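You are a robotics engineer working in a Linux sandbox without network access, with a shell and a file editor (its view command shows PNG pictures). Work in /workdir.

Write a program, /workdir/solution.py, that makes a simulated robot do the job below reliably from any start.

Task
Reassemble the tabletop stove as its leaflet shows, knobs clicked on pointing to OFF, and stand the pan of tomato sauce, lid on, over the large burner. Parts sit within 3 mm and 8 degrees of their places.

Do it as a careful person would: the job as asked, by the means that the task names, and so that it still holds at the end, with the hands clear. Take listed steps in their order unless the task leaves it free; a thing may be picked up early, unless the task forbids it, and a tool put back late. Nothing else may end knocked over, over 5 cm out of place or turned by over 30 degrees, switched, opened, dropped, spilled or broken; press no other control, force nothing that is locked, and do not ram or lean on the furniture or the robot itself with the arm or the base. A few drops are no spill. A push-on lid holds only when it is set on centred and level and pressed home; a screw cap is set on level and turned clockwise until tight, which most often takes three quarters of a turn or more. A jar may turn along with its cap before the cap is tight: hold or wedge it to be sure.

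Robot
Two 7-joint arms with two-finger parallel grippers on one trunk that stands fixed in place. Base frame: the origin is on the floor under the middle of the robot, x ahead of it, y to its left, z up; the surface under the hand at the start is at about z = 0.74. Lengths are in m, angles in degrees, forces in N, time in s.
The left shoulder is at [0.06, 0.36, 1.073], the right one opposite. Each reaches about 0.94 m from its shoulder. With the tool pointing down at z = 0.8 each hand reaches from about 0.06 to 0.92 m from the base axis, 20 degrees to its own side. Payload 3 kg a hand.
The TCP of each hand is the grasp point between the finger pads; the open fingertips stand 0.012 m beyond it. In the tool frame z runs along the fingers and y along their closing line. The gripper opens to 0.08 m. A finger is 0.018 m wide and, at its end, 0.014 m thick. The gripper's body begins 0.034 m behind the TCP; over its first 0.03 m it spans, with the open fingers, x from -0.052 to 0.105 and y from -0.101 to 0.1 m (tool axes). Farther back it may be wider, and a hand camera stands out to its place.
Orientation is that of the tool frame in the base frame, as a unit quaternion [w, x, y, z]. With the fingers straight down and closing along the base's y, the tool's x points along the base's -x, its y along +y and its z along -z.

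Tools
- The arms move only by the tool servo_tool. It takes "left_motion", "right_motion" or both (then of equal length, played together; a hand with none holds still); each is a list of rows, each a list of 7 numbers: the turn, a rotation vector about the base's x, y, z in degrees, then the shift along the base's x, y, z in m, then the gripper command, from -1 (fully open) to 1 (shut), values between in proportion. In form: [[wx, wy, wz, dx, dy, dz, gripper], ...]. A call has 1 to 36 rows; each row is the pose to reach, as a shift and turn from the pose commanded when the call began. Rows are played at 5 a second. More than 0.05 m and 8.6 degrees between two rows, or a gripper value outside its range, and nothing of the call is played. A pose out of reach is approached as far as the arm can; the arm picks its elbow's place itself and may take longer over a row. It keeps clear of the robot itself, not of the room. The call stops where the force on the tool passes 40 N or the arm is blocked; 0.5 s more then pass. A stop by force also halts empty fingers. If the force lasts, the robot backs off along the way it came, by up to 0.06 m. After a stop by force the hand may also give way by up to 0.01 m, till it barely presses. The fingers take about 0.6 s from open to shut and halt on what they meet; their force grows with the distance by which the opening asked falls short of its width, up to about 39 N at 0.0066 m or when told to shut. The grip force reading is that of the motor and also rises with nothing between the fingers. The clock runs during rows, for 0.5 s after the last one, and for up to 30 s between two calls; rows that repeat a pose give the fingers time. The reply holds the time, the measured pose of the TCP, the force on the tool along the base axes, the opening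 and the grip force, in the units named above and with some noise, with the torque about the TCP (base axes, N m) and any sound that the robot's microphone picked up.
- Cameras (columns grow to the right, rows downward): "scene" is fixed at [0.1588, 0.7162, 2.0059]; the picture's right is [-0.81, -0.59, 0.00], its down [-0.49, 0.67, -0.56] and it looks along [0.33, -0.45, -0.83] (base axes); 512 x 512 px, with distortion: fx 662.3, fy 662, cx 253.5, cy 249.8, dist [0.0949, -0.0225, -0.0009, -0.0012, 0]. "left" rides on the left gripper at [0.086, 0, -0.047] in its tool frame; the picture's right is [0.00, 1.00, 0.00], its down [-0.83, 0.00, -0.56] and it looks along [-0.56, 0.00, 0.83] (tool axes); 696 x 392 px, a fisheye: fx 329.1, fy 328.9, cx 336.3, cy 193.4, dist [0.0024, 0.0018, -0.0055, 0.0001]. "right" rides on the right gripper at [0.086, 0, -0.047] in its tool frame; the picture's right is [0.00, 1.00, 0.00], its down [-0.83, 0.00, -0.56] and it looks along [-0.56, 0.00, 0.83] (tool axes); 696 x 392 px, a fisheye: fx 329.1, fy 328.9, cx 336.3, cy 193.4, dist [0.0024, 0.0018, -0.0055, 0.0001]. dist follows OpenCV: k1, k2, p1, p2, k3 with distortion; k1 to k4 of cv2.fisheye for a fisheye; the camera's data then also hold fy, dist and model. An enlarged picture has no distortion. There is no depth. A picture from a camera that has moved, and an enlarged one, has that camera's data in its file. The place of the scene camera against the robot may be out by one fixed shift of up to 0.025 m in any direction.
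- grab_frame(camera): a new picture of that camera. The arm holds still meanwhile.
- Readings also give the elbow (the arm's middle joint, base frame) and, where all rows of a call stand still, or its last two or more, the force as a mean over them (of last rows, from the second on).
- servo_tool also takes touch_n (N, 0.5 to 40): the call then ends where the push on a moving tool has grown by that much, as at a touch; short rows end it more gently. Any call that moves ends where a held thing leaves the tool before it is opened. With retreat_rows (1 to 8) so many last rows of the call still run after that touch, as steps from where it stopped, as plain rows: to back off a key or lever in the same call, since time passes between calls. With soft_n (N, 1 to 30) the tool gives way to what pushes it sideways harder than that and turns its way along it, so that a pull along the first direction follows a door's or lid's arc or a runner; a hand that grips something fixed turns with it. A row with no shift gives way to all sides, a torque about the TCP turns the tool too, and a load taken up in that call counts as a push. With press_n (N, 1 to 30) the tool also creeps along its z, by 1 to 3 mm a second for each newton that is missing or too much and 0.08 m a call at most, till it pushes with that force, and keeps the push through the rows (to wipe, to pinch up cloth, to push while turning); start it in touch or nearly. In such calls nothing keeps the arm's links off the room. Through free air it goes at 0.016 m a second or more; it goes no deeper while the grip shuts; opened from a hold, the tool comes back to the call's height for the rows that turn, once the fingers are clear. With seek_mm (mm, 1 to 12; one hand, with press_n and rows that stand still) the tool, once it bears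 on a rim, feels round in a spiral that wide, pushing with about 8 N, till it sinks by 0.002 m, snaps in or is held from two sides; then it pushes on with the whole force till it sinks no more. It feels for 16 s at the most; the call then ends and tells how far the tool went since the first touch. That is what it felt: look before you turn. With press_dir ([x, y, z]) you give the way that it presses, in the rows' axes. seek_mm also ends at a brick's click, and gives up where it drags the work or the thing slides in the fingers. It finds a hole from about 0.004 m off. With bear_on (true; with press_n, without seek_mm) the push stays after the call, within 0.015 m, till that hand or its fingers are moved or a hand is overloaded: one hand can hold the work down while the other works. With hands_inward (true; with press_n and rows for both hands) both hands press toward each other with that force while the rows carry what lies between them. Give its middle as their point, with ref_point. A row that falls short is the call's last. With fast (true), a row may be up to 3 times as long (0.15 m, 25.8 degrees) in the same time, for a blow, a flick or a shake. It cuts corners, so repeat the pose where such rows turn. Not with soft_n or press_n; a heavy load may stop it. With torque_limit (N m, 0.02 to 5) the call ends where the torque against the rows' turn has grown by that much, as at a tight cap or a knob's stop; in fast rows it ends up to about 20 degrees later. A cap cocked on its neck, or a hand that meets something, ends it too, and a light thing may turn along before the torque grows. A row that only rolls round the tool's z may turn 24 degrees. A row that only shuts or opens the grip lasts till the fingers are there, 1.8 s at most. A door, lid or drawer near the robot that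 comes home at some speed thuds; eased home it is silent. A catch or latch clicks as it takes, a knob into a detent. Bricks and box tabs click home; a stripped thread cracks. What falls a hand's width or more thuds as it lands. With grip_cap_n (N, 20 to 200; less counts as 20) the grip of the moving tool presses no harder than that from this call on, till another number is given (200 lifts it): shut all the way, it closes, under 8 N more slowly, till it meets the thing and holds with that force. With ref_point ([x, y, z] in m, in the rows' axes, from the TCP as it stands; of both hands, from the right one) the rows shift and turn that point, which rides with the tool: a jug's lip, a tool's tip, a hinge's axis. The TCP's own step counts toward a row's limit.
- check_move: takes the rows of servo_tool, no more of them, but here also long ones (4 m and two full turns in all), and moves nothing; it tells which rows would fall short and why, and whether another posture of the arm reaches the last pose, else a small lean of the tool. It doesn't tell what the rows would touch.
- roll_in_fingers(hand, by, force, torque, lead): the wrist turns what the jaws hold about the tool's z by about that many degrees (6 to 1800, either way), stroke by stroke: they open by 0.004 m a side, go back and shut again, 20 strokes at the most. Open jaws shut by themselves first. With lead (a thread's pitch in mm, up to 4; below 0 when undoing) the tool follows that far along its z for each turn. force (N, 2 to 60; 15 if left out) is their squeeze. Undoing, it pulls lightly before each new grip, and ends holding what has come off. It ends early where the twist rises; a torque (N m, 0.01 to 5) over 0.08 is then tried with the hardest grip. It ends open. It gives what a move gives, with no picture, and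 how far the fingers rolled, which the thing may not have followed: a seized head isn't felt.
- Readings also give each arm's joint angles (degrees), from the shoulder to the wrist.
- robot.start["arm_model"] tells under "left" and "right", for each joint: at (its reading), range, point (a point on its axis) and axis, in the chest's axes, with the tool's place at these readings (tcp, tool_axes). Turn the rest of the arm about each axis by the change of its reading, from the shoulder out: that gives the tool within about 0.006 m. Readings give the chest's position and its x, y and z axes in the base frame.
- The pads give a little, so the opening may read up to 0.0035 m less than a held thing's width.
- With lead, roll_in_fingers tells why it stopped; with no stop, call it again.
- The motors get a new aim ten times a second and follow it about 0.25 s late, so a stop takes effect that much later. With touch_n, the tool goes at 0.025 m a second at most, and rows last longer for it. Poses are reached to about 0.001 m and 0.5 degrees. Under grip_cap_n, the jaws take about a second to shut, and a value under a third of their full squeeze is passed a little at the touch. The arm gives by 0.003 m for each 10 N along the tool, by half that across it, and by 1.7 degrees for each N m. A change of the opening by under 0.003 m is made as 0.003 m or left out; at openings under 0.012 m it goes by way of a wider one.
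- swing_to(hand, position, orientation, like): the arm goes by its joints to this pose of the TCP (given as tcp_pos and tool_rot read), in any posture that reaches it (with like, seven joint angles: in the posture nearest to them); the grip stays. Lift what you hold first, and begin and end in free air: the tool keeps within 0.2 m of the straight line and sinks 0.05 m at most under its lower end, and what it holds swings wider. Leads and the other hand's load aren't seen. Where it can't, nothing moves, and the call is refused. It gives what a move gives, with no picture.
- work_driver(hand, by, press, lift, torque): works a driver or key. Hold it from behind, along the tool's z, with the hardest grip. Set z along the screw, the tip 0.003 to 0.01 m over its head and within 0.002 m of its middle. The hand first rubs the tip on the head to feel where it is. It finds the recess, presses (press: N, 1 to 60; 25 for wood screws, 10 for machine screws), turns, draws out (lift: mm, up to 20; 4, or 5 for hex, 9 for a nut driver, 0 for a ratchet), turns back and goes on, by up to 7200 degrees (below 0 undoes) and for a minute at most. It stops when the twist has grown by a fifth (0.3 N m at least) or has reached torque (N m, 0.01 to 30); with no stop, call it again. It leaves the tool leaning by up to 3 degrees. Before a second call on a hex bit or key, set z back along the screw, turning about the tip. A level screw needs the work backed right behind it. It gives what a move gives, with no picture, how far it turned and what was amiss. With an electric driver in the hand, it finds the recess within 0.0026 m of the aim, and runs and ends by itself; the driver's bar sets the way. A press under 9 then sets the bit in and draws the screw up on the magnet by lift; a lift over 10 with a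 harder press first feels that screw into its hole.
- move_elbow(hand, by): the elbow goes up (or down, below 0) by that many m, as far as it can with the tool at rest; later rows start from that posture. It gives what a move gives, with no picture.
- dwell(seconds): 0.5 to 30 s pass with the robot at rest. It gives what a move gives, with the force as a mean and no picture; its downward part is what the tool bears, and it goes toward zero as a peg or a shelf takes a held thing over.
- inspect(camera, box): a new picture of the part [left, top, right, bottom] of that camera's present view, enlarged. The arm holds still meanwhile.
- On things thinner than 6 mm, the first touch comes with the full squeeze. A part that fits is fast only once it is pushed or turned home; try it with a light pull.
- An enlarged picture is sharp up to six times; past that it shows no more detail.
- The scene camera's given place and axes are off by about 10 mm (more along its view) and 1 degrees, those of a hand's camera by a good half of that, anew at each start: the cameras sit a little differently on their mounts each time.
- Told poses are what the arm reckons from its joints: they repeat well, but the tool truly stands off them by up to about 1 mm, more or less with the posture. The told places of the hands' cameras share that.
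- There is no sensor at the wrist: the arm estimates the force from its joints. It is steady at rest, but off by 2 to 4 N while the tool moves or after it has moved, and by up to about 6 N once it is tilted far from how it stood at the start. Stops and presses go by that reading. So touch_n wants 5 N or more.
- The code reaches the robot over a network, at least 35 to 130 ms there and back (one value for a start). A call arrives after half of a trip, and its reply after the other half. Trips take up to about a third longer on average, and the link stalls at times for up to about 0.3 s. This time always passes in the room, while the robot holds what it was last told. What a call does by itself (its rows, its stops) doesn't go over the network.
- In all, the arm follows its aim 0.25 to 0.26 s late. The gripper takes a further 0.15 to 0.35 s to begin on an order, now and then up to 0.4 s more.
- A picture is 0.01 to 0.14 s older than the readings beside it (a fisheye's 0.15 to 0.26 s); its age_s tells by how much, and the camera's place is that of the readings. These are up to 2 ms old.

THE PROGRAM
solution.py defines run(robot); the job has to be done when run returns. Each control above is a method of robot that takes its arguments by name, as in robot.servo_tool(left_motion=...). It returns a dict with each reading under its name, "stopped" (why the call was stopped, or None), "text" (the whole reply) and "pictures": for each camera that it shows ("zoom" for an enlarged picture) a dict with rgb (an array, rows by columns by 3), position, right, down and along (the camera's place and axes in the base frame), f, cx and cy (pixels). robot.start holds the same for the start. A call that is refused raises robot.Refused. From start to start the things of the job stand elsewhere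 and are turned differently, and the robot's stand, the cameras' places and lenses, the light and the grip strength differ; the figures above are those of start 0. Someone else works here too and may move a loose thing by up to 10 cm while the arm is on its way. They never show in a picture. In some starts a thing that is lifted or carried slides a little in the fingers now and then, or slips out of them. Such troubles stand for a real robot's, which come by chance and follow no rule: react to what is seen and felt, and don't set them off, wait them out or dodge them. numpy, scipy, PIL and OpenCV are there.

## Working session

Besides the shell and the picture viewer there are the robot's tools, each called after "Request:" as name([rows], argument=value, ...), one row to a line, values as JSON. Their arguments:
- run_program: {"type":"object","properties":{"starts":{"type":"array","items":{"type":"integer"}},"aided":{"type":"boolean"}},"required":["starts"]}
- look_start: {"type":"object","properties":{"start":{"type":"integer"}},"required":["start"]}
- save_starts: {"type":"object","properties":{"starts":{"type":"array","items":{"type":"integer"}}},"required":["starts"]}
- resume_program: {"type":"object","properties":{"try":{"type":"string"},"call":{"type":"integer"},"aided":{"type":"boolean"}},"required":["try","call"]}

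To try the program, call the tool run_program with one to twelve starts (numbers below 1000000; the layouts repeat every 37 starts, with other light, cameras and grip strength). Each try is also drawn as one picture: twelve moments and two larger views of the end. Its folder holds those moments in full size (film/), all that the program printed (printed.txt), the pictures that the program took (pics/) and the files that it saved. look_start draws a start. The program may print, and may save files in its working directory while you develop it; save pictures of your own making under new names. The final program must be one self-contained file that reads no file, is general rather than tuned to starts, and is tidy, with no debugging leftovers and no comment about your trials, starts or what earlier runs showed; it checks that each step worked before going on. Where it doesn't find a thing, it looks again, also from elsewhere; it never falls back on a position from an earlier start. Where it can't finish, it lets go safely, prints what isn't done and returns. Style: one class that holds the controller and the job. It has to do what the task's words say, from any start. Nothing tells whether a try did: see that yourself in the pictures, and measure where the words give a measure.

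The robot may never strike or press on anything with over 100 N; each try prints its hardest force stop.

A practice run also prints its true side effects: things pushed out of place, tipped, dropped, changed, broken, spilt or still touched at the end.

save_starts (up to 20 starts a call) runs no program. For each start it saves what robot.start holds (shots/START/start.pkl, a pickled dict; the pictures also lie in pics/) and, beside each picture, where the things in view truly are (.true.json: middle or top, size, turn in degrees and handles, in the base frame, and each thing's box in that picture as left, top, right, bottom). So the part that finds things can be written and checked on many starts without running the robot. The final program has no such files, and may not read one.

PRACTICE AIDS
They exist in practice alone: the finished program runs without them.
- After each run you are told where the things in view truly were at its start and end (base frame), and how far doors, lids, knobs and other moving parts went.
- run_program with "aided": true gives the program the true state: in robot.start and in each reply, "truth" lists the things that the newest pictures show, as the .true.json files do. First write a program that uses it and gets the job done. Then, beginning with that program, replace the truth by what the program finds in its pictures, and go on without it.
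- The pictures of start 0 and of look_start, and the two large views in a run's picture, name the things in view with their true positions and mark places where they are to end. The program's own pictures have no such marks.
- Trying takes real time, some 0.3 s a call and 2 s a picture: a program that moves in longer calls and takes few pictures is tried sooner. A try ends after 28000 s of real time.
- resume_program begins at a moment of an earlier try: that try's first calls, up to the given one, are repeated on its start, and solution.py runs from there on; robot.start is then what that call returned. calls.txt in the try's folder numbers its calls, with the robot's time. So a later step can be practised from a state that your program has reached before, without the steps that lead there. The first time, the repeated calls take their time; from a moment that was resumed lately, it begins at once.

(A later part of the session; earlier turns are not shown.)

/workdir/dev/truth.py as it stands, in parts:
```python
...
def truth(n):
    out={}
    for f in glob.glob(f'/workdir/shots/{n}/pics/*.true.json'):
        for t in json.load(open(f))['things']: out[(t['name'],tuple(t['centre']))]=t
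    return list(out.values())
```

```bash
cd /workdir && cat src/b_vision.py src/c_room.py src/d_find.py
```

```text
# ---------------------------------------------------------------- seeing

MOUNT = frame(-0.086, 0, 0.047, 0, 55.8) @ np.array([[0, 0, 1, 0], [1, 0, 0, 0], [0, 1, 0, 0], [0, 0, 0, 1.0]])
RESTING = (5 * MM, 5 * MM, 1 * MM, 0.1, 0.1, 20)  # how far a pose may be off: x, y, z and the turns about them


def view_of(picture, hand_pose, mount, gap):
    """A hand camera's picture, as logarithms of brightness and colour, with what it takes to measure in it."""
    rgb = picture["rgb"].astype(np.float32)
    red, green, blue = np.moveaxis(np.log(rgb + 0.12 * rgb.mean() + 2), -1, 0)
    fisheye = picture.get("model") == "fisheye"
    return Record(image=np.dstack([(red + green + blue) / 3, 1.2 * (red - blue), 1.2 * (red - green)]), rgb=picture["rgb"],
                  focal=np.array([picture["f"], picture.get("fy", picture["f"])]),
                  centre=np.array([picture["cx"], picture["cy"]]) - ((0.55, 0.8) if fisheye else 0.5),
                  lens=np.array(picture["dist"][:4]) if fisheye else None,
                  hand=hand_pose, camera=hand_pose @ mount, fingers=hand_shape(gap)[:6], blurred={})


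def project(view, points):
    local = (points - view.camera[:3, 3]) @ view.camera[:3, :3]
    if view.lens is None:
        return local[..., :2] / np.maximum(local[..., 2:], 1e-3) * view.focal + view.centre
    off_axis = norm(local[..., :2], axis=-1, keepdims=True) + 1e-9
    angle = np.minimum(np.arctan2(off_axis, local[..., 2:]), 1.5)
    angle = angle * np.polyval([*view.lens[::-1], 1], angle ** 2)
    return local[..., :2] / off_axis * angle * view.focal + view.centre


def in_picture(view, pixels):
    height, width = view.image.shape[:2]
    inside = ((pixels > 3) & (pixels < (width - 4, height - 4))).all(-1)
    return inside if view.lens is None else inside & (norm(pixels - view.centre, axis=-1) < 0.47 * width)


def pixel_size(view, point):
    return norm(point - view.camera[:3, 3]) / view.focal[0]


def sample(view, points, blur=0.0):
    """The picture's values at a two-way array of points, blurred over that many pixels."""
    level = int(round(2 * np.log2(max(blur, 0.7))))
    if level not in view.blurred:
        view.blurred[level] = cv2.GaussianBlur(view.image, (0, 0), 2 ** (level / 2))
    pixels = project(view, points).astype(np.float32)
    return cv2.remap(view.blurred[level], pixels[..., 0], pixels[..., 1], cv2.INTER_LINEAR,
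                     borderMode=cv2.BORDER_REPLICATE)


def outline(view, solids, pose, others=()):
    """The points of a shape's edges that the view should show, and the direction across the edge at each."""
    camera = view.camera[:3, 3]
    eye = apply(inv(pose), camera)
    points, tangents, marked = edges(solids, eye)
    across = unit(np.cross(tangents, points - eye))
    beside = first_hit(solids, eye, np.vstack([points, points + 0.4 * MM * across, points - 0.4 * MM * across]))
    straight, left, right = beside.reshape(3, -1)
    keep = (straight > norm(points - eye, axis=1) - 0.4 * MM) & (marked | np.isinf(left) | np.isinf(right))
    points, across = apply(pose, points[keep]), across[keep] @ pose[:3, :3].T
    keep = in_picture(view, project(view, points))
    for other, other_pose in [(view.fingers, view.hand), *others]:
        if keep.any():
            both = np.vstack([points[keep] + 0.8 * MM * across[keep], points[keep] - 0.8 * MM * across[keep]])
            hit = first_hit(other, apply(inv(other_pose), camera), apply(inv(other_pose), both))
            keep[keep] = (hit > norm(both - camera, axis=1) - 2 * MM).reshape(2, -1).all(0)
    return points[keep], across[keep]


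def contrast(view, points, across, step):
    """From 0 to 1, how clear an edge the picture has at these points."""
    step = max(step, pixel_size(view, points.reshape(-1, 3).mean(0)))
    blur = 0.5 * step / pixel_size(view, points.reshape(-1, 3).mean(0))
    change = norm(sample(view, points + step * across, blur) - sample(view, points - step * across, blur), axis=-1)
    return change ** 2 / (change ** 2 + 0.25 ** 2)


def best_shift(views, solids, pose, reach, others=()):
    """The pose, slid by up to reach to where its outline meets most edges."""
    steps = np.linspace(-reach, reach, 25)
    shifts = np.stack(np.meshgrid(steps, steps, 0), -1).reshape(-1, 1, 3)
    score = -norm(shifts[:, 0], axis=1) / reach * 0.01
    for view in views:
        points, across = outline(view, solids, pose, others)
        every = len(points) // 200 + 1
        if len(points):
            score += contrast(view, points[::every] + shifts, across[::every], reach / 12).mean(1)
    return frame(*shifts[score.argmax(), 0]) @ pose


def best_turn(views, solids, pose, turns, others=()):
    """The pose, turned by that of the angles at which its outline meets most edges."""
    def score(turn):
        total = 0
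        for view in views:
            points, across = outline(view, solids, pose @ frame(yaw=turn), others)
            if len(points):
                total += (contrast(view, points[None], across, 0.8 * MM) - 0.3).sum()
        return total
    return pose @ frame(yaw=max(turns, key=score))


def edge_offsets(view, points, across, reach):
    """How far across from each point the picture's edge lies, and from 0 to 1 how clear it is."""
    pixel = pixel_size(view, points.mean(0))
    step = max(reach / 12, 0.7 * pixel)
    count = max(int(round(reach / step)), 4)
    offsets = np.arange(-count - 1, count + 2) * step
    profile = sample(view, points[:, None] + offsets[:, None] * across[:, None], 0.8 * step / pixel)
    slope = norm(profile[:, 2:] - profile[:, :-2], axis=-1)
    offsets, rows = offsets[1:-1], np.arange(len(points))
    peaks = np.pad((slope[:, 1:-1] >= slope[:, :-2]) & (slope[:, 1:-1] > slope[:, 2:]), ((0, 0), (1, 1)))
    best = (peaks * np.sqrt(slope) * np.exp(-0.8 * (offsets / offsets[-1]) ** 2))[:, 1:-1].argmax(1) + 1
    before, peak, after = (slope[rows, best + i] for i in (-1, 0, 1))
    fine = np.clip(0.5 * (after - before) / np.maximum(2 * peak - before - after, 1e-6), -0.5, 0.5)
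    return offsets[best] + fine * step, peaks[rows, best] * peak ** 2 / (peak ** 2 + 0.06 ** 2)


def fit(views, solids, pose, spread=RESTING, others=(), reaches=(2.5, 1.5, 1.0, 0.7, 0.5), pivot=None):
    """Settle a shape's outline onto the edges in the views.

    The spread tells how far the pose may be off, along and about the axes of the pivot (the shape's
    own frame if there is none). Gives the pose, the share of the outline that was found, the number
    of points looked for, and the information that the pictures hold about the pose.
    """
    pivot = pose if pivot is None else pivot
    prior = np.diag(np.r_[spread[:3], np.radians(spread[3:])] ** -2)
    shape_in_pivot, twist = inv(pivot) @ pose, np.zeros(6)
    for reach in np.multiply(reaches, MM):
        rows, offsets, clear, noise = [np.zeros((0, 6))], [[]], [[]], [[]]
        moved = pivot @ twisted(twist)
        for view in views:
            points, across = outline(view, solids, moved @ shape_in_pivot, others)
            if len(points):
                offset, strength = edge_offsets(view, points, across, reach)
                way = across @ moved[:3, :3]
                rows.append(np.c_[way, np.cross(apply(inv(moved), points), way)])
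                offsets.append(offset)
                clear.append(strength)
                noise.append(np.full(len(points), max(0.2 * reach, 0.6 * pixel_size(view, points.mean(0)))))
        rows, offsets, clear, noise = (np.concatenate(part) for part in (rows, offsets, clear, noise))
        change = np.zeros(6)
        for scale in (3, 2, 1, 1, 1):
            miss = (offsets - rows @ change) / noise
            weighted = rows.T * clear / (1 + (miss / scale) ** 2) / noise ** 2 / 8
            information = weighted @ rows
            change = np.linalg.solve(information + prior, weighted @ offsets - prior @ twist)
        twist += change
    found = (clear * np.exp(-(miss / 3) ** 2)).sum() / max(len(clear), 1)
    return Record(pose=pivot @ twisted(twist) @ shape_in_pivot, found=found, points=len(clear), information=information)


def calibrate(views, fits):
    """The correction to a camera's mount that makes all views agree on where the stove is, and that pose."""
    play = np.diag(np.r_[[0.25 * MM] * 3, [np.radians(0.06)] * 3] ** 2)
    weights = [np.linalg.cholesky(inv(inv(one.information + np.eye(6)) + play)).T for one in fits]

    def misfit(x):
        correction, stove = twisted(x[:6]), fits[0].pose @ twisted(x[6:])
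        seen = [view.camera @ correction @ inv(view.camera) @ one.pose for view, one in zip(views, fits)]
        errors = [weight @ twist_of(inv(stove) @ pose) for weight, pose in zip(weights, seen)]
        level = np.r_[(stove[2, 3] - TABLE - STOVE_HEIGHT) / MM, stove[2, :2] / 0.002]
        return np.concatenate([*errors, level, x[:6] / 0.02])

    result = least_squares(misfit, np.zeros(12), loss="soft_l1", f_scale=2.0, x_scale=1e-3)
    return twisted(result.x[:6]), fits[0].pose @ twisted(result.x[6:]), np.sqrt(np.mean(result.fun ** 2))


# ---------------------------------------------------------------- keeping clear

CELL = 2 * MM
MAP_CORNER, MAP_SHAPE = np.array([0.1, -0.9]), (550, 900)
MARGINS = np.array([2, 4, 7, 11, 18]) * MM
COUNTER_Y, COUNTER_TOP, WALL_X = -0.675, 0.92, 1.07
LEAFLET_SLOPE, LEAFLET_HEIGHT = 2.15, 0.29


def relief(shapes, leaflet):
    """Maps of the height of all that stands on the table, one grown by each of the margins."""
    heights = np.zeros(MAP_SHAPE, np.float32)
    pieces = [apply(pose, skin([solid], 8 * MM if solid.radius else 1.0)) for solids, pose in shapes for solid in solids]
    for piece in sorted(pieces, key=lambda points: points[:, 2].max()):
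        corners = np.round((piece[:, 1::-1] - MAP_CORNER[::-1]) / CELL * 16).astype(np.int32)
        cv2.fillConvexPoly(heights, cv2.convexHull(corners), float(piece[:, 2].max()), shift=4)
    x, y = MAP_CORNER[:, None, None] + CELL * np.indices(MAP_SHAPE)
    heights = np.maximum(heights, np.maximum(COUNTER_TOP * (y < COUNTER_Y), 2.0 * (x > WALL_X)))
    if leaflet:
        rise = np.minimum((x - np.polyval(leaflet.foot, y)) * LEAFLET_SLOPE, LEAFLET_HEIGHT)
        heights = np.maximum(heights, (TABLE + rise) * (rise > 0) * (leaflet.y[0] < y) * (y < leaflet.y[1]))
    maps = []
    for margin in MARGINS:
        cells = np.arange(-9, 10) * CELL
        disc = np.hypot(cells[:, None], cells) <= margin + 1e-6
        maps.append(cv2.dilate(heights.astype(np.float32), disc.astype(np.uint8)) + 0.7 * margin)
    return maps


def heights_under(heights, points):
    cells = np.clip(np.round((points[..., :2] - MAP_CORNER) / CELL).astype(int), 0, np.subtract(MAP_SHAPE, 1))
    return heights[cells[..., 0], cells[..., 1]]


def clearance(maps, poses, points):
    """For each pose, the widest margin that all its points keep; 0 if they keep none."""
    kept, left = np.zeros(len(poses)), np.arange(len(poses))
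    for margin, heights in zip(MARGINS, maps):
        placed = apply(poses[left], points)
        left = left[(placed[..., 2] > heights_under(heights, placed)).all(1)]
        kept[left] = margin
    return kept


def routes(hand, start, goal, maps, points):
    """Ways between two stances, best first: up, over everything, down. Each leg is an array of stances."""
    along = np.linspace(0, 1, 41)[:, None]
    found = []
    for bow in (0, 0.05, 0.1, 0.17, 0.25, 0.33):
        over = start + along * (goal - start)
        over[:, :2] -= bow * np.sin(np.pi * along) * unit(over[:, :2] - SHOULDERS[hand][:2])
        placed = apply(frame_of(over), points)
        floor = np.maximum(heights_under(maps[-1], placed), TABLE + 0.015)
        needed = over[:, 2] + (floor - placed[..., 2]).max(1)
        over[:, 2] = np.linspace(max(start[2], needed.max()), max(goal[2], needed.max()), len(over))
        legs = [np.linspace(start, over[0], 5), over, np.linspace(over[-1], goal, 5)]
        slack = posture(hand, frame_of(np.vstack(legs))).slack
        short = min(0.5, slack[0], slack[-1]) - slack.min()
        cost = 10 * max(short, 0) + bow + 2 * max(needed.max() - 0.93, 0)
        found.append(Record(legs=legs, cost=cost, reachable=slack.min() > min(-0.3, slack[0] - 0.1)))
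    return sorted(found, key=lambda route: route.cost)


# ---------------------------------------------------------------- finding things

def top_view(view, height, corner, shape, cell):
    """The picture laid out on a level plane, x down its rows, and where it shows that plane."""
    points = np.dstack([*(np.reshape(corner, (2, 1, 1)) + cell * np.indices(shape)), np.full(shape, height)])
    shown = in_picture(view, project(view, points))
    eye = apply(inv(view.hand), view.camera[:3, 3])
    hidden = np.zeros(view.image.shape[:2], np.uint8)
    for finger in view.fingers:
        corners = project(view, apply(view.hand, skin([finger], 1.0)))
        cv2.fillConvexPoly(hidden, cv2.convexHull(corners.astype(np.int32)), 1)
    pixels = project(view, points).astype(np.float32)
    shown &= cv2.remap(cv2.dilate(hidden, np.ones((41, 41))), pixels[..., 0], pixels[..., 1], cv2.INTER_NEAREST) == 0
    return sample(view, points, 0.5 * cell / pixel_size(view, np.r_[view.camera[:2, 3], height])), shown


def spot_stove(view):
    """The likeliest pose of the stove in a view: a pale top with three dark burners on the wood."""
    cell, corner, height = 5 * MM, np.array([0.2, -0.65]), TABLE + STOVE_HEIGHT
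    image, shown = top_view(view, height, corner, (160, 230), cell)
    image[~shown] = np.median(image[shown], 0)
    grid = np.dstack([*(np.indices((111, 111)) - 55) * cell, np.zeros((111, 111))])
    best = Record(score=-1)
    for yaw in np.arange(-45, 46, 3):
        x, y, _ = np.moveaxis(apply(frame(yaw=-yaw), grid), -1, 0) / MM
        beyond = np.maximum(abs(x) - 105, abs(y) - 220)
        burner = np.min([np.hypot(x - BURNER_X, y - at) for _, at in SIZES.values()], 0)
        patterns = [(1, beyond > 0, beyond < 35), (0, np.digitize(burner, (23, 52)), beyond < -5)]
        score = sum(cv2.matchTemplate(np.ascontiguousarray(image[..., channel]), pattern.astype(np.float32),
                                      cv2.TM_CCOEFF_NORMED, mask=mask.astype(np.float32)).clip(-1, 1)
                    for channel, pattern, mask in patterns)
        peak = np.unravel_index(np.nan_to_num(score, nan=-1).argmax(), score.shape)
        if score[peak] > best.score:
            best = Record(score=score[peak], pose=frame(*corner + cell * np.add(peak, 55), height, yaw))
    return best
```

```bash
cd /workdir && cat src/e_job.py dev/lib.py dev/logwrap.py dev/truth.py dev/mont.py
```

```text
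# ---------------------------------------------------------------- the job

PARKED = {"left": (0.36, 0.58, 1.05, 0, 0), "right": (0.36, -0.56, 1.07, 0, 0)}
LOOKOUTS = {"right": [(0.5, -0.12), (0.76, -0.12), (0.73, -0.4), (0.44, -0.42)],
            "left": [(0.46, 0.3), (0.74, 0.38), (0.76, 0.1)]}
LOOKOUT_HEIGHT = 0.99
OPEN = 0.08


class Trouble(Exception):
    """A step did not work out."""


class StoveJob:
    """Drives the two arms through the steps of the leaflet."""

    def __init__(self, robot):
        self.robot = robot
        self.readings = dict(robot.start)
        self.grip = {hand: OPEN for hand in HANDS}
        self.mount = {hand: MOUNT for hand in HANDS}
        self.stove = {}
        self.leaflet = None
        self.parts = []
        self.held = None

    # ------------------------------------------------------------ moving

    def pose(self, hand):
        w, x, y, z = self.readings[f"{hand}_tool_rot"]
        pose = frame(*self.readings[f"{hand}_tcp_pos"])
        pose[:3, :3] = Rotation.from_quat([x, y, z, w]).as_matrix() * [-1, 1, -1]
        return pose

    def gap(self, hand):
        return self.readings[f"{hand}_finger_gap"]

    def play(self, hand, poses, **guards):
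        """Play one row for each pose. Gives the reply."""
        start = self.pose(hand)
        command = float(np.clip(1 - 2 * self.grip[hand] / OPEN, -1, 1))
        turns = Rotation.from_matrix(poses[:, :3, :3] @ start[:3, :3].T).as_rotvec(degrees=True)
        rows = [[*row, command] for row in np.c_[turns, poses[:, :3, 3] - start[:3, 3]].tolist()]
        reply = self.robot.servo_tool(**{f"{hand}_motion": rows}, **guards)
        self.readings.update(reply)
        return reply

    def follow(self, hand, leg, pace=1.0, rest=0):
        """Move through a run of stances, easing in and out, then rest for some rows."""
        steps = np.diff(leg, axis=0)
        rows = np.maximum(norm(steps[:, :3], axis=1) / 0.045, norm(steps[:, 3:], axis=1) / 7) * 1.3 / pace
        rows = np.r_[0, np.cumsum(rows + 1e-9)]
        for start, end in pairwise(np.linspace(0, rows[-1], int(rows[-1] // 30) + 2)):
            time = np.linspace(0, 1, int(end - start) + 2)[1:]
            reached = start + (end - start) * np.r_[time - 0.3 * np.sin(2 * np.pi * time) / (2 * np.pi), np.ones(rest)]
            stances = np.column_stack([np.interp(reached, rows, column) for column in leg.T])
            reply = self.play(hand, frame_of(stances))
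            miss = twist_of(inv(frame_of(stances[-1])) @ self.pose(hand))
            if reply["stopped"] and (norm(miss[:3]) > 5 * MM or norm(miss[3:]) > np.radians(3)):
                raise Trouble(f"the {hand} arm was {reply['stopped']}")

    def move(self, hand, pose, pace=1.0, rest=0):
        """Move straight to a pose nearby."""
        start, goal = stance_of(self.pose(hand)), stance_of(pose)
        goal[3] = start[3] + wrap(goal[3] - start[3])
        self.follow(hand, np.array([start, goal]), pace, rest)

    def travel(self, hand, pose, pace=1.0, rest=0):
        """Bring the hand, with what it holds, to a pose by a way that is clear."""
        points = skin(hand_shape(self.gap(hand)), 6 * MM)
        if self.held and self.held.hand == hand:
            points = np.vstack([points, apply(self.held.pose, skin(SHAPES[self.held.part.kind], 6 * MM))])
        route = routes(hand, stance_for(hand, self.pose(hand)), stance_for(hand, pose), self.obstacles(), points)[0]
        legs = [leg for leg in route.legs if abs(leg[-1] - leg[0]).max() > 3 * MM] or route.legs[-1:]
        for leg in legs:
            self.follow(hand, leg, pace, rest if leg is legs[-1] else 0)

    def obstacles(self, without=None):
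        return relief(self.scene(without), self.leaflet)

    def scene(self, without=None):
        """The shapes and poses of the stove and of the parts that stand somewhere."""
        shapes = [(STOVE, stove) for stove in self.stove.values()][:1]
        return shapes + [(SHAPES[part.kind], part.pose) for part in self.parts
                         if part is not without and part.pose is not None]

    def make_way(self, hand):
        """Park the other hand."""
        other = HANDS[hand == "left"]
        if norm(self.pose(other)[:3, 3] - PARKED[other][:3]) > 0.02:
            self.travel(other, frame(*PARKED[other]))

    # ------------------------------------------------------------ looking

    def look(self, hand, point=None, radius=0.0):
        """A picture from the hand's camera: its whole view, or enlarged round a point."""
        pose = self.pose(hand)
        if point is None:
            picture = self.robot.grab_frame(camera=hand)["pictures"][hand]
        else:
            whole = view_of(self.robot.start["pictures"][hand], pose, self.mount[hand], 0)
            size = np.array(whole.image.shape[1::-1])
            half = int(np.clip(radius / pixel_size(whole, point), 58, size[1] // 2))
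            middle = np.clip(project(whole, point), half, size - half).astype(int)
            picture = self.robot.inspect(camera=hand, box=np.r_[middle - half, middle + half].tolist())["pictures"]["zoom"]
        return view_of(picture, pose, self.mount[hand], self.gap(hand))

    def facing(self, hand, point, distance, yaw, pitch=0.0):
        """The pose of the hand whose camera looks straight at a point."""
        turned = frame(yaw=yaw, pitch=pitch)
        return frame(*point - apply(turned @ self.mount[hand], np.array([0, 0, distance]))) @ turned

    def calibrate(self, hand, stove):
        """Measure how the hand's camera sits on its mount, from views of the stove."""
        side = 1 if hand == "left" else -1
        views, fits = [], []
        for y, distance, yaw, pitch in ((-0.07, 0.22, -20, 0), (0.09, 0.2, -20, 25), (0.07, 0.22, 55, 0),
                                        (0.12, 0.2, -100, 0), (0.0, 0.22, -190, 12), (0.07, 0.32, -110, 0)):
            point = apply(stove, np.array([-0.01, side * y, 0]))
            self.travel(hand, self.facing(hand, point, distance, side * yaw, pitch), rest=3)
            view = self.look(hand, point, 0.13)
            guess = best_shift([view], FITTINGS, stove, 0.02)
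            found = fit([view], FITTINGS, guess, (0.01, 0.01, 0.01, 1, 1, 3), reaches=(5, 4, 2.5, 1.5, 1, 0.7, 0.5))
            if found.found > 0.45:
                views.append(view)
                fits.append(found)
        if len(views) < 4:
            raise Trouble(f"the {hand} camera cannot make out the stove")
        correction, self.stove[hand], error = calibrate(views, fits)
        self.mount[hand] = self.mount[hand] @ correction
        t = twist_of(correction); print(hand, "calibrated", np.round(t[:3] / MM, 2), np.round(np.degrees(t[3:]), 2), np.round(stance_of(self.stove[hand]), 4), round(error, 2), [round(f.found, 2) for f in fits])

    def survey(self):
        views = {}
        for hand, lookouts in LOOKOUTS.items():
            self.make_way(hand)
            views[hand] = []
            for x, y in lookouts:
                self.travel(hand, frame(x, y, LOOKOUT_HEIGHT), rest=2)
                views[hand].append(self.look(hand))
            if hand == "right":
                spot = spot_stove(views[hand][0]); print("stove", spot.score, stance_of(spot.pose))
                stove = self.stove["right"] = spot.pose
            self.calibrate(hand, self.stove["right"])
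            for view in views[hand]:
                view.camera = view.hand @ self.mount[hand]
        return views


def run(robot):
    job = StoveJob(robot)
    views = job.survey()
    import pickle
    for vs in views.values():
        for v in vs: v.blurred = {}; v.image = None
    pickle.dump(dict(views=views, mount=job.mount, stove=job.stove), open("survey.pkl", "wb"))
import sys,glob,pickle,time,warnings
sys.path.insert(0,'/workdir/dev')
from mont import mont
for _f in sorted(glob.glob('/workdir/src/[a-z]_*.py')): exec(compile(open(_f).read(),_f,'exec'))
np.set_printoptions(suppress=True,precision=3,linewidth=220)
def oldview(f,mount=MOUNT,gap=0.08):
    d=pickle.load(open(f,'rb')); t,R=d['pose']; H=np.eye(4); H[:3,:3]=R@np.diag([-1,1,-1]); H[:3,3]=t
    return view_of(list(d['pictures'].values())[0],H,mount,gap)
def draw(v,items,others=(),gamma=0.7,flip=True,text=''):
    im=((v.rgb[...,::-1]/255.)**gamma*255).astype(np.uint8).copy()
    for k,(s,p) in enumerate(items):
        P,_=outline(v,s,p,others)
        for q in project(v,P): cv2.circle(im,tuple(int(round(x*8)) for x in q),10 if v.lens is None else 3,[(0,255,0),(255,0,255),(255,255,0)][k%3],-1,cv2.LINE_AA,3)
    if flip: im=im[::-1,::-1].copy()
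    cv2.putText(im,text,(4,22),0,0.7,(0,255,255),2)
    return im
def show(p): return np.r_[p[:3,3]*1000,np.degrees(np.arctan2(p[1,0],p[0,0])),tilt_of(p)].round(2)
def survey_of(d):
    s=pickle.load(open(d+'/survey.pkl','rb')); V=[]
    for h in s['views']:
        for v in s['views'][h]:
            v.image=view_of(dict(rgb=v.rgb,f=1,cx=0,cy=0),v.hand,MOUNT,0.08).image; V.append(v)
    return V,s


# ---- development only: log of the calls
_run = run
def run(robot):
    import pickle, traceback
    log = []
    class Logged:
        start = robot.start
        Refused = robot.Refused
        def __getattr__(self, name):
            def call(**kw):
                try:
                    r = getattr(robot, name)(**kw)
                except robot.Refused as e:
                    log.append((name, kw, {"refused": str(e)})); raise
                s = dict(r)
                s["pictures"] = {c: {k: v for k, v in p.items() if k != "rgb"} for c, p in r.get("pictures", {}).items()}
                log.append((name, kw, s))
                return r
            return call
    try:
        _run(Logged())
    finally:
        pickle.dump((robot.start, log), open("log.pkl", "wb"))
import json,glob,pickle,numpy as np
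def truth(n):
    out={}
    for f in glob.glob(f'/workdir/shots/{n}/pics/*.true.json'):
        for t in json.load(open(f))['things']: out[(t['name'],tuple(t['centre']))]=t
    return list(out.values())
import sys,cv2,numpy as np
def mont(ims,cols,scale=1.0):
    ims=[cv2.resize(i,None,fx=scale,fy=scale,interpolation=cv2.INTER_AREA if scale<1 else cv2.INTER_CUBIC) if scale!=1 else i for i in ims]
    h=max(i.shape[0] for i in ims);w=max(i.shape[1] for i in ims)
    rows=(len(ims)+cols-1)//cols
    o=np.zeros((rows*h,cols*w,3),np.uint8)
    for k,i in enumerate(ims):
        r,c=divmod(k,cols); o[r*h:r*h+i.shape[0],c*w:c*w+i.shape[1]]=i
    return o
if __name__=='__main__':
    out,cols,scale=sys.argv[1],int(sys.argv[2]),float(sys.argv[3])
    ims=[]
    for f in sys.argv[4:]:
        i=cv2.imread(f); cv2.putText(i,f[-28:],(3,12),0,0.4,(0,255,255),1); ims.append(i)
    cv2.imwrite(out,mont(ims,cols,scale))
```

View /workdir/start0/pics/000_scene.png

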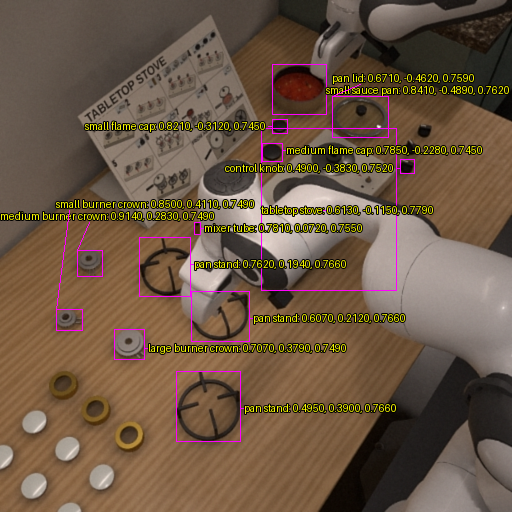

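```bash
cd /workdir && cat dev/t_view.py; python3 -c "
import sys; sys.path.insert(0,'dev')
from truth import truth
for n in (0,1,2):
    print(n)
    for t in truth(n): print('  ',{k:v for k,v in t.items() if k not in ('box',)})
" | cut -c1-260 | head -24; ls runs/009_start111 runs/009_start111/pics | head -60; ls view | head -50
```

```text
from lib import *
V,s=survey_of('runs/009_start112')
ims=[v.rgb[::-1,::-1,::-1] for v in V]
cv2.imwrite('view/a.png',mont(ims,3,0.85))
ims=[]
for v in (V[1],V[5]):
    for c,(lo,hi) in enumerate(((2.5,5.5),(-0.2,1.8),(-0.2,1.2))):
        ims.append(cv2.applyColorMap((np.clip((v.image[::-1,::-1,c]-lo)/(hi-lo),0,1)*255).astype(np.uint8),cv2.COLORMAP_TURBO))
cv2.imwrite('view/b.png',mont(ims,3,0.85))
0
   {'name': 'tabletop stove', 'centre': [0.613, -0.115, 0.779], 'size': [0.44, 0.21, 0.079], 'yaw': -94.0, 'tilt': 0, 'foot_top_z': [0.74, 0.819]}
   {'name': 'mixer tube', 'centre': [0.781, 0.072, 0.755], 'size': [0.014, 0.014, 0.03], 'yaw': -96.0, 'tilt': 0, 'foot_top_z': [0.74, 0.77]}
   {'name': 'large burner crown', 'centre': [0.707, 0.379, 0.749], 'size': [0.06, 0.069, 0.019], 'yaw': -98.0, 'tilt': 0, 'foot_top_z': [0.74, 0.759]}
   {'name': 'large flame cap', 'centre': [0.804, -0.128, 0.745], 'size': [0.06, 0.06, 0.01], 'yaw': -94.0, 'tilt': 0, 'foot_top_z': [0.74, 0.75]}
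   {'name': 'pan stand', 'centre': [0.607, 0.212, 0.766], 'size': [0.121, 0.121, 0.052], 'yaw': -79.0, 'tilt': 0, 'foot_top_z': [0.74, 0.792]}
   {'name': 'mixer tube', 'centre': [0.803, -0.055, 0.755], 'size': [0.014, 0.014, 0.03], 'yaw': -60.0, 'tilt': 0, 'foot_top_z': [0.74, 0.77]}
   {'name': 'medium burner crown', 'centre': [0.914, 0.283, 0.749], 'size': [0.05, 0.059, 0.019], 'yaw': -129.0, 'tilt': 0, 'foot_top_z': [0.74, 0.759]}
   {'name': 'medium flame cap', 'centre': [0.785, -0.228, 0.745], 'size': [0.05, 0.05, 0.01], 'yaw': -79.0, 'tilt': 0, 'foot_top_z': [0.74, 0.75]}
   {'name': 'pan stand', 'centre': [0.762, 0.194, 0.766], 'size': [0.121, 0.121, 0.052], 'yaw': -84.0, 'tilt': 0, 'foot_top_z': [0.74, 0.792]}
   {'name': 'mixer tube', 'centre': [0.788, 0.001, 0.755], 'size': [0.014, 0.014, 0.03], 'yaw': -116.0, 'tilt': 0, 'foot_top_z': [0.74, 0.77]}
   {'name': 'small burner crown', 'centre': [0.85, 0.411, 0.749], 'size': [0.04, 0.049, 0.019], 'yaw': -57.0, 'tilt': 0, 'foot_top_z': [0.74, 0.759]}
   {'name': 'small flame cap', 'centre': [0.821, -0.312, 0.745], 'size': [0.04, 0.04, 0.01], 'yaw': -98.0, 'tilt': 0, 'foot_top_z': [0.74, 0.75]}
   {'name': 'pan stand', 'centre': [0.495, 0.39, 0.766], 'size': [0.121, 0.121, 0.052], 'yaw': -82.0, 'tilt': 0, 'foot_top_z': [0.74, 0.792]}
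   {'name': 'small sauce pan', 'centre': [0.841, -0.489, 0.762], 'size': [0.251, 0.142, 0.045], 'yaw': -96.0, 'tilt': 0, 'foot_top_z': [0.74, 0.785]}
   {'name': 'pan lid', 'centre': [0.671, -0.462, 0.759], 'size': [0.144, 0.144, 0.039], 'yaw': -91.0, 'tilt': 0, 'foot_top_z': [0.74, 0.779]}
   {'name': 'control knob', 'centre': [0.49, -0.383, 0.752], 'size': [0.032, 0.032, 0.025], 'yaw': -80.0, 'tilt': 0, 'foot_top_z': [0.74, 0.765]}
1
   {'name': 'tabletop stove', 'centre': [0.587, -0.126, 0.779], 'size': [0.44, 0.21, 0.079], 'yaw': -90.0, 'tilt': 0, 'foot_top_z': [0.74, 0.819]}
   {'name': 'mixer tube', 'centre': [0.737, 0.037, 0.755], 'size': [0.014, 0.014, 0.03], 'yaw': -78.0, 'tilt': 0, 'foot_top_z': [0.74, 0.77]}
   {'name': 'large burner crown', 'centre': [0.714, 0.334, 0.749], 'size': [0.06, 0.069, 0.019], 'yaw': -74.0, 'tilt': 0, 'foot_top_z': [0.74, 0.759]}
   {'name': 'large flame cap', 'centre': [0.788, -0.137, 0.745], 'size': [0.06, 0.06, 0.01], 'yaw': -103.0, 'tilt': 0, 'foot_top_z': [0.74, 0.75]}
   {'name': 'pan stand', 'centre': [0.611, 0.186, 0.766], 'size': [0.121, 0.121, 0.052], 'yaw': -84.0, 'tilt': 0, 'foot_top_z': [0.74, 0.792]}
   {'name': 'mixer tube', 'centre': [0.782, 0.076, 0.755], 'size': [0.014, 0.014, 0.03], 'yaw': -111.0, 'tilt': 0, 'foot_top_z': [0.74, 0.77]}
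runs/009_start111:
calls.txt
film
film.png
log.pkl
pics
printed.txt
solution.py
survey.pkl

runs/009_start111/pics:
000_left.json
000_left.png
000_right.json
000_right.png
000_scene.json
000_scene.png
004_right.json
004_right.png
006_right.json
006_right.png
009_right.json
009_right.png
011_right.json
011_right.png
014_zoom.json
014_zoom.png
016_zoom.json
016_zoom.png
019_zoom.json
019_zoom.png
022_zoom.json
022_zoom.png
024_zoom.json
024_zoom.png
027_zoom.json
027_zoom.png
031_left.json
031_left.png
034_left.json
034_left.png
036_left.json
036_left.png
039_zoom.json
039_zoom.png
041_zoom.json
041_zoom.png
044_zoom.json
044_zoom.png
047_zoom.json
047_zoom.png
049_zoom.json
049_zoom.png
052_zoom.json
052_zoom.png
a.png
b.png
```

```bash
cd /workdir && python3 dev/t_view.py
```

```text
(no output)
```

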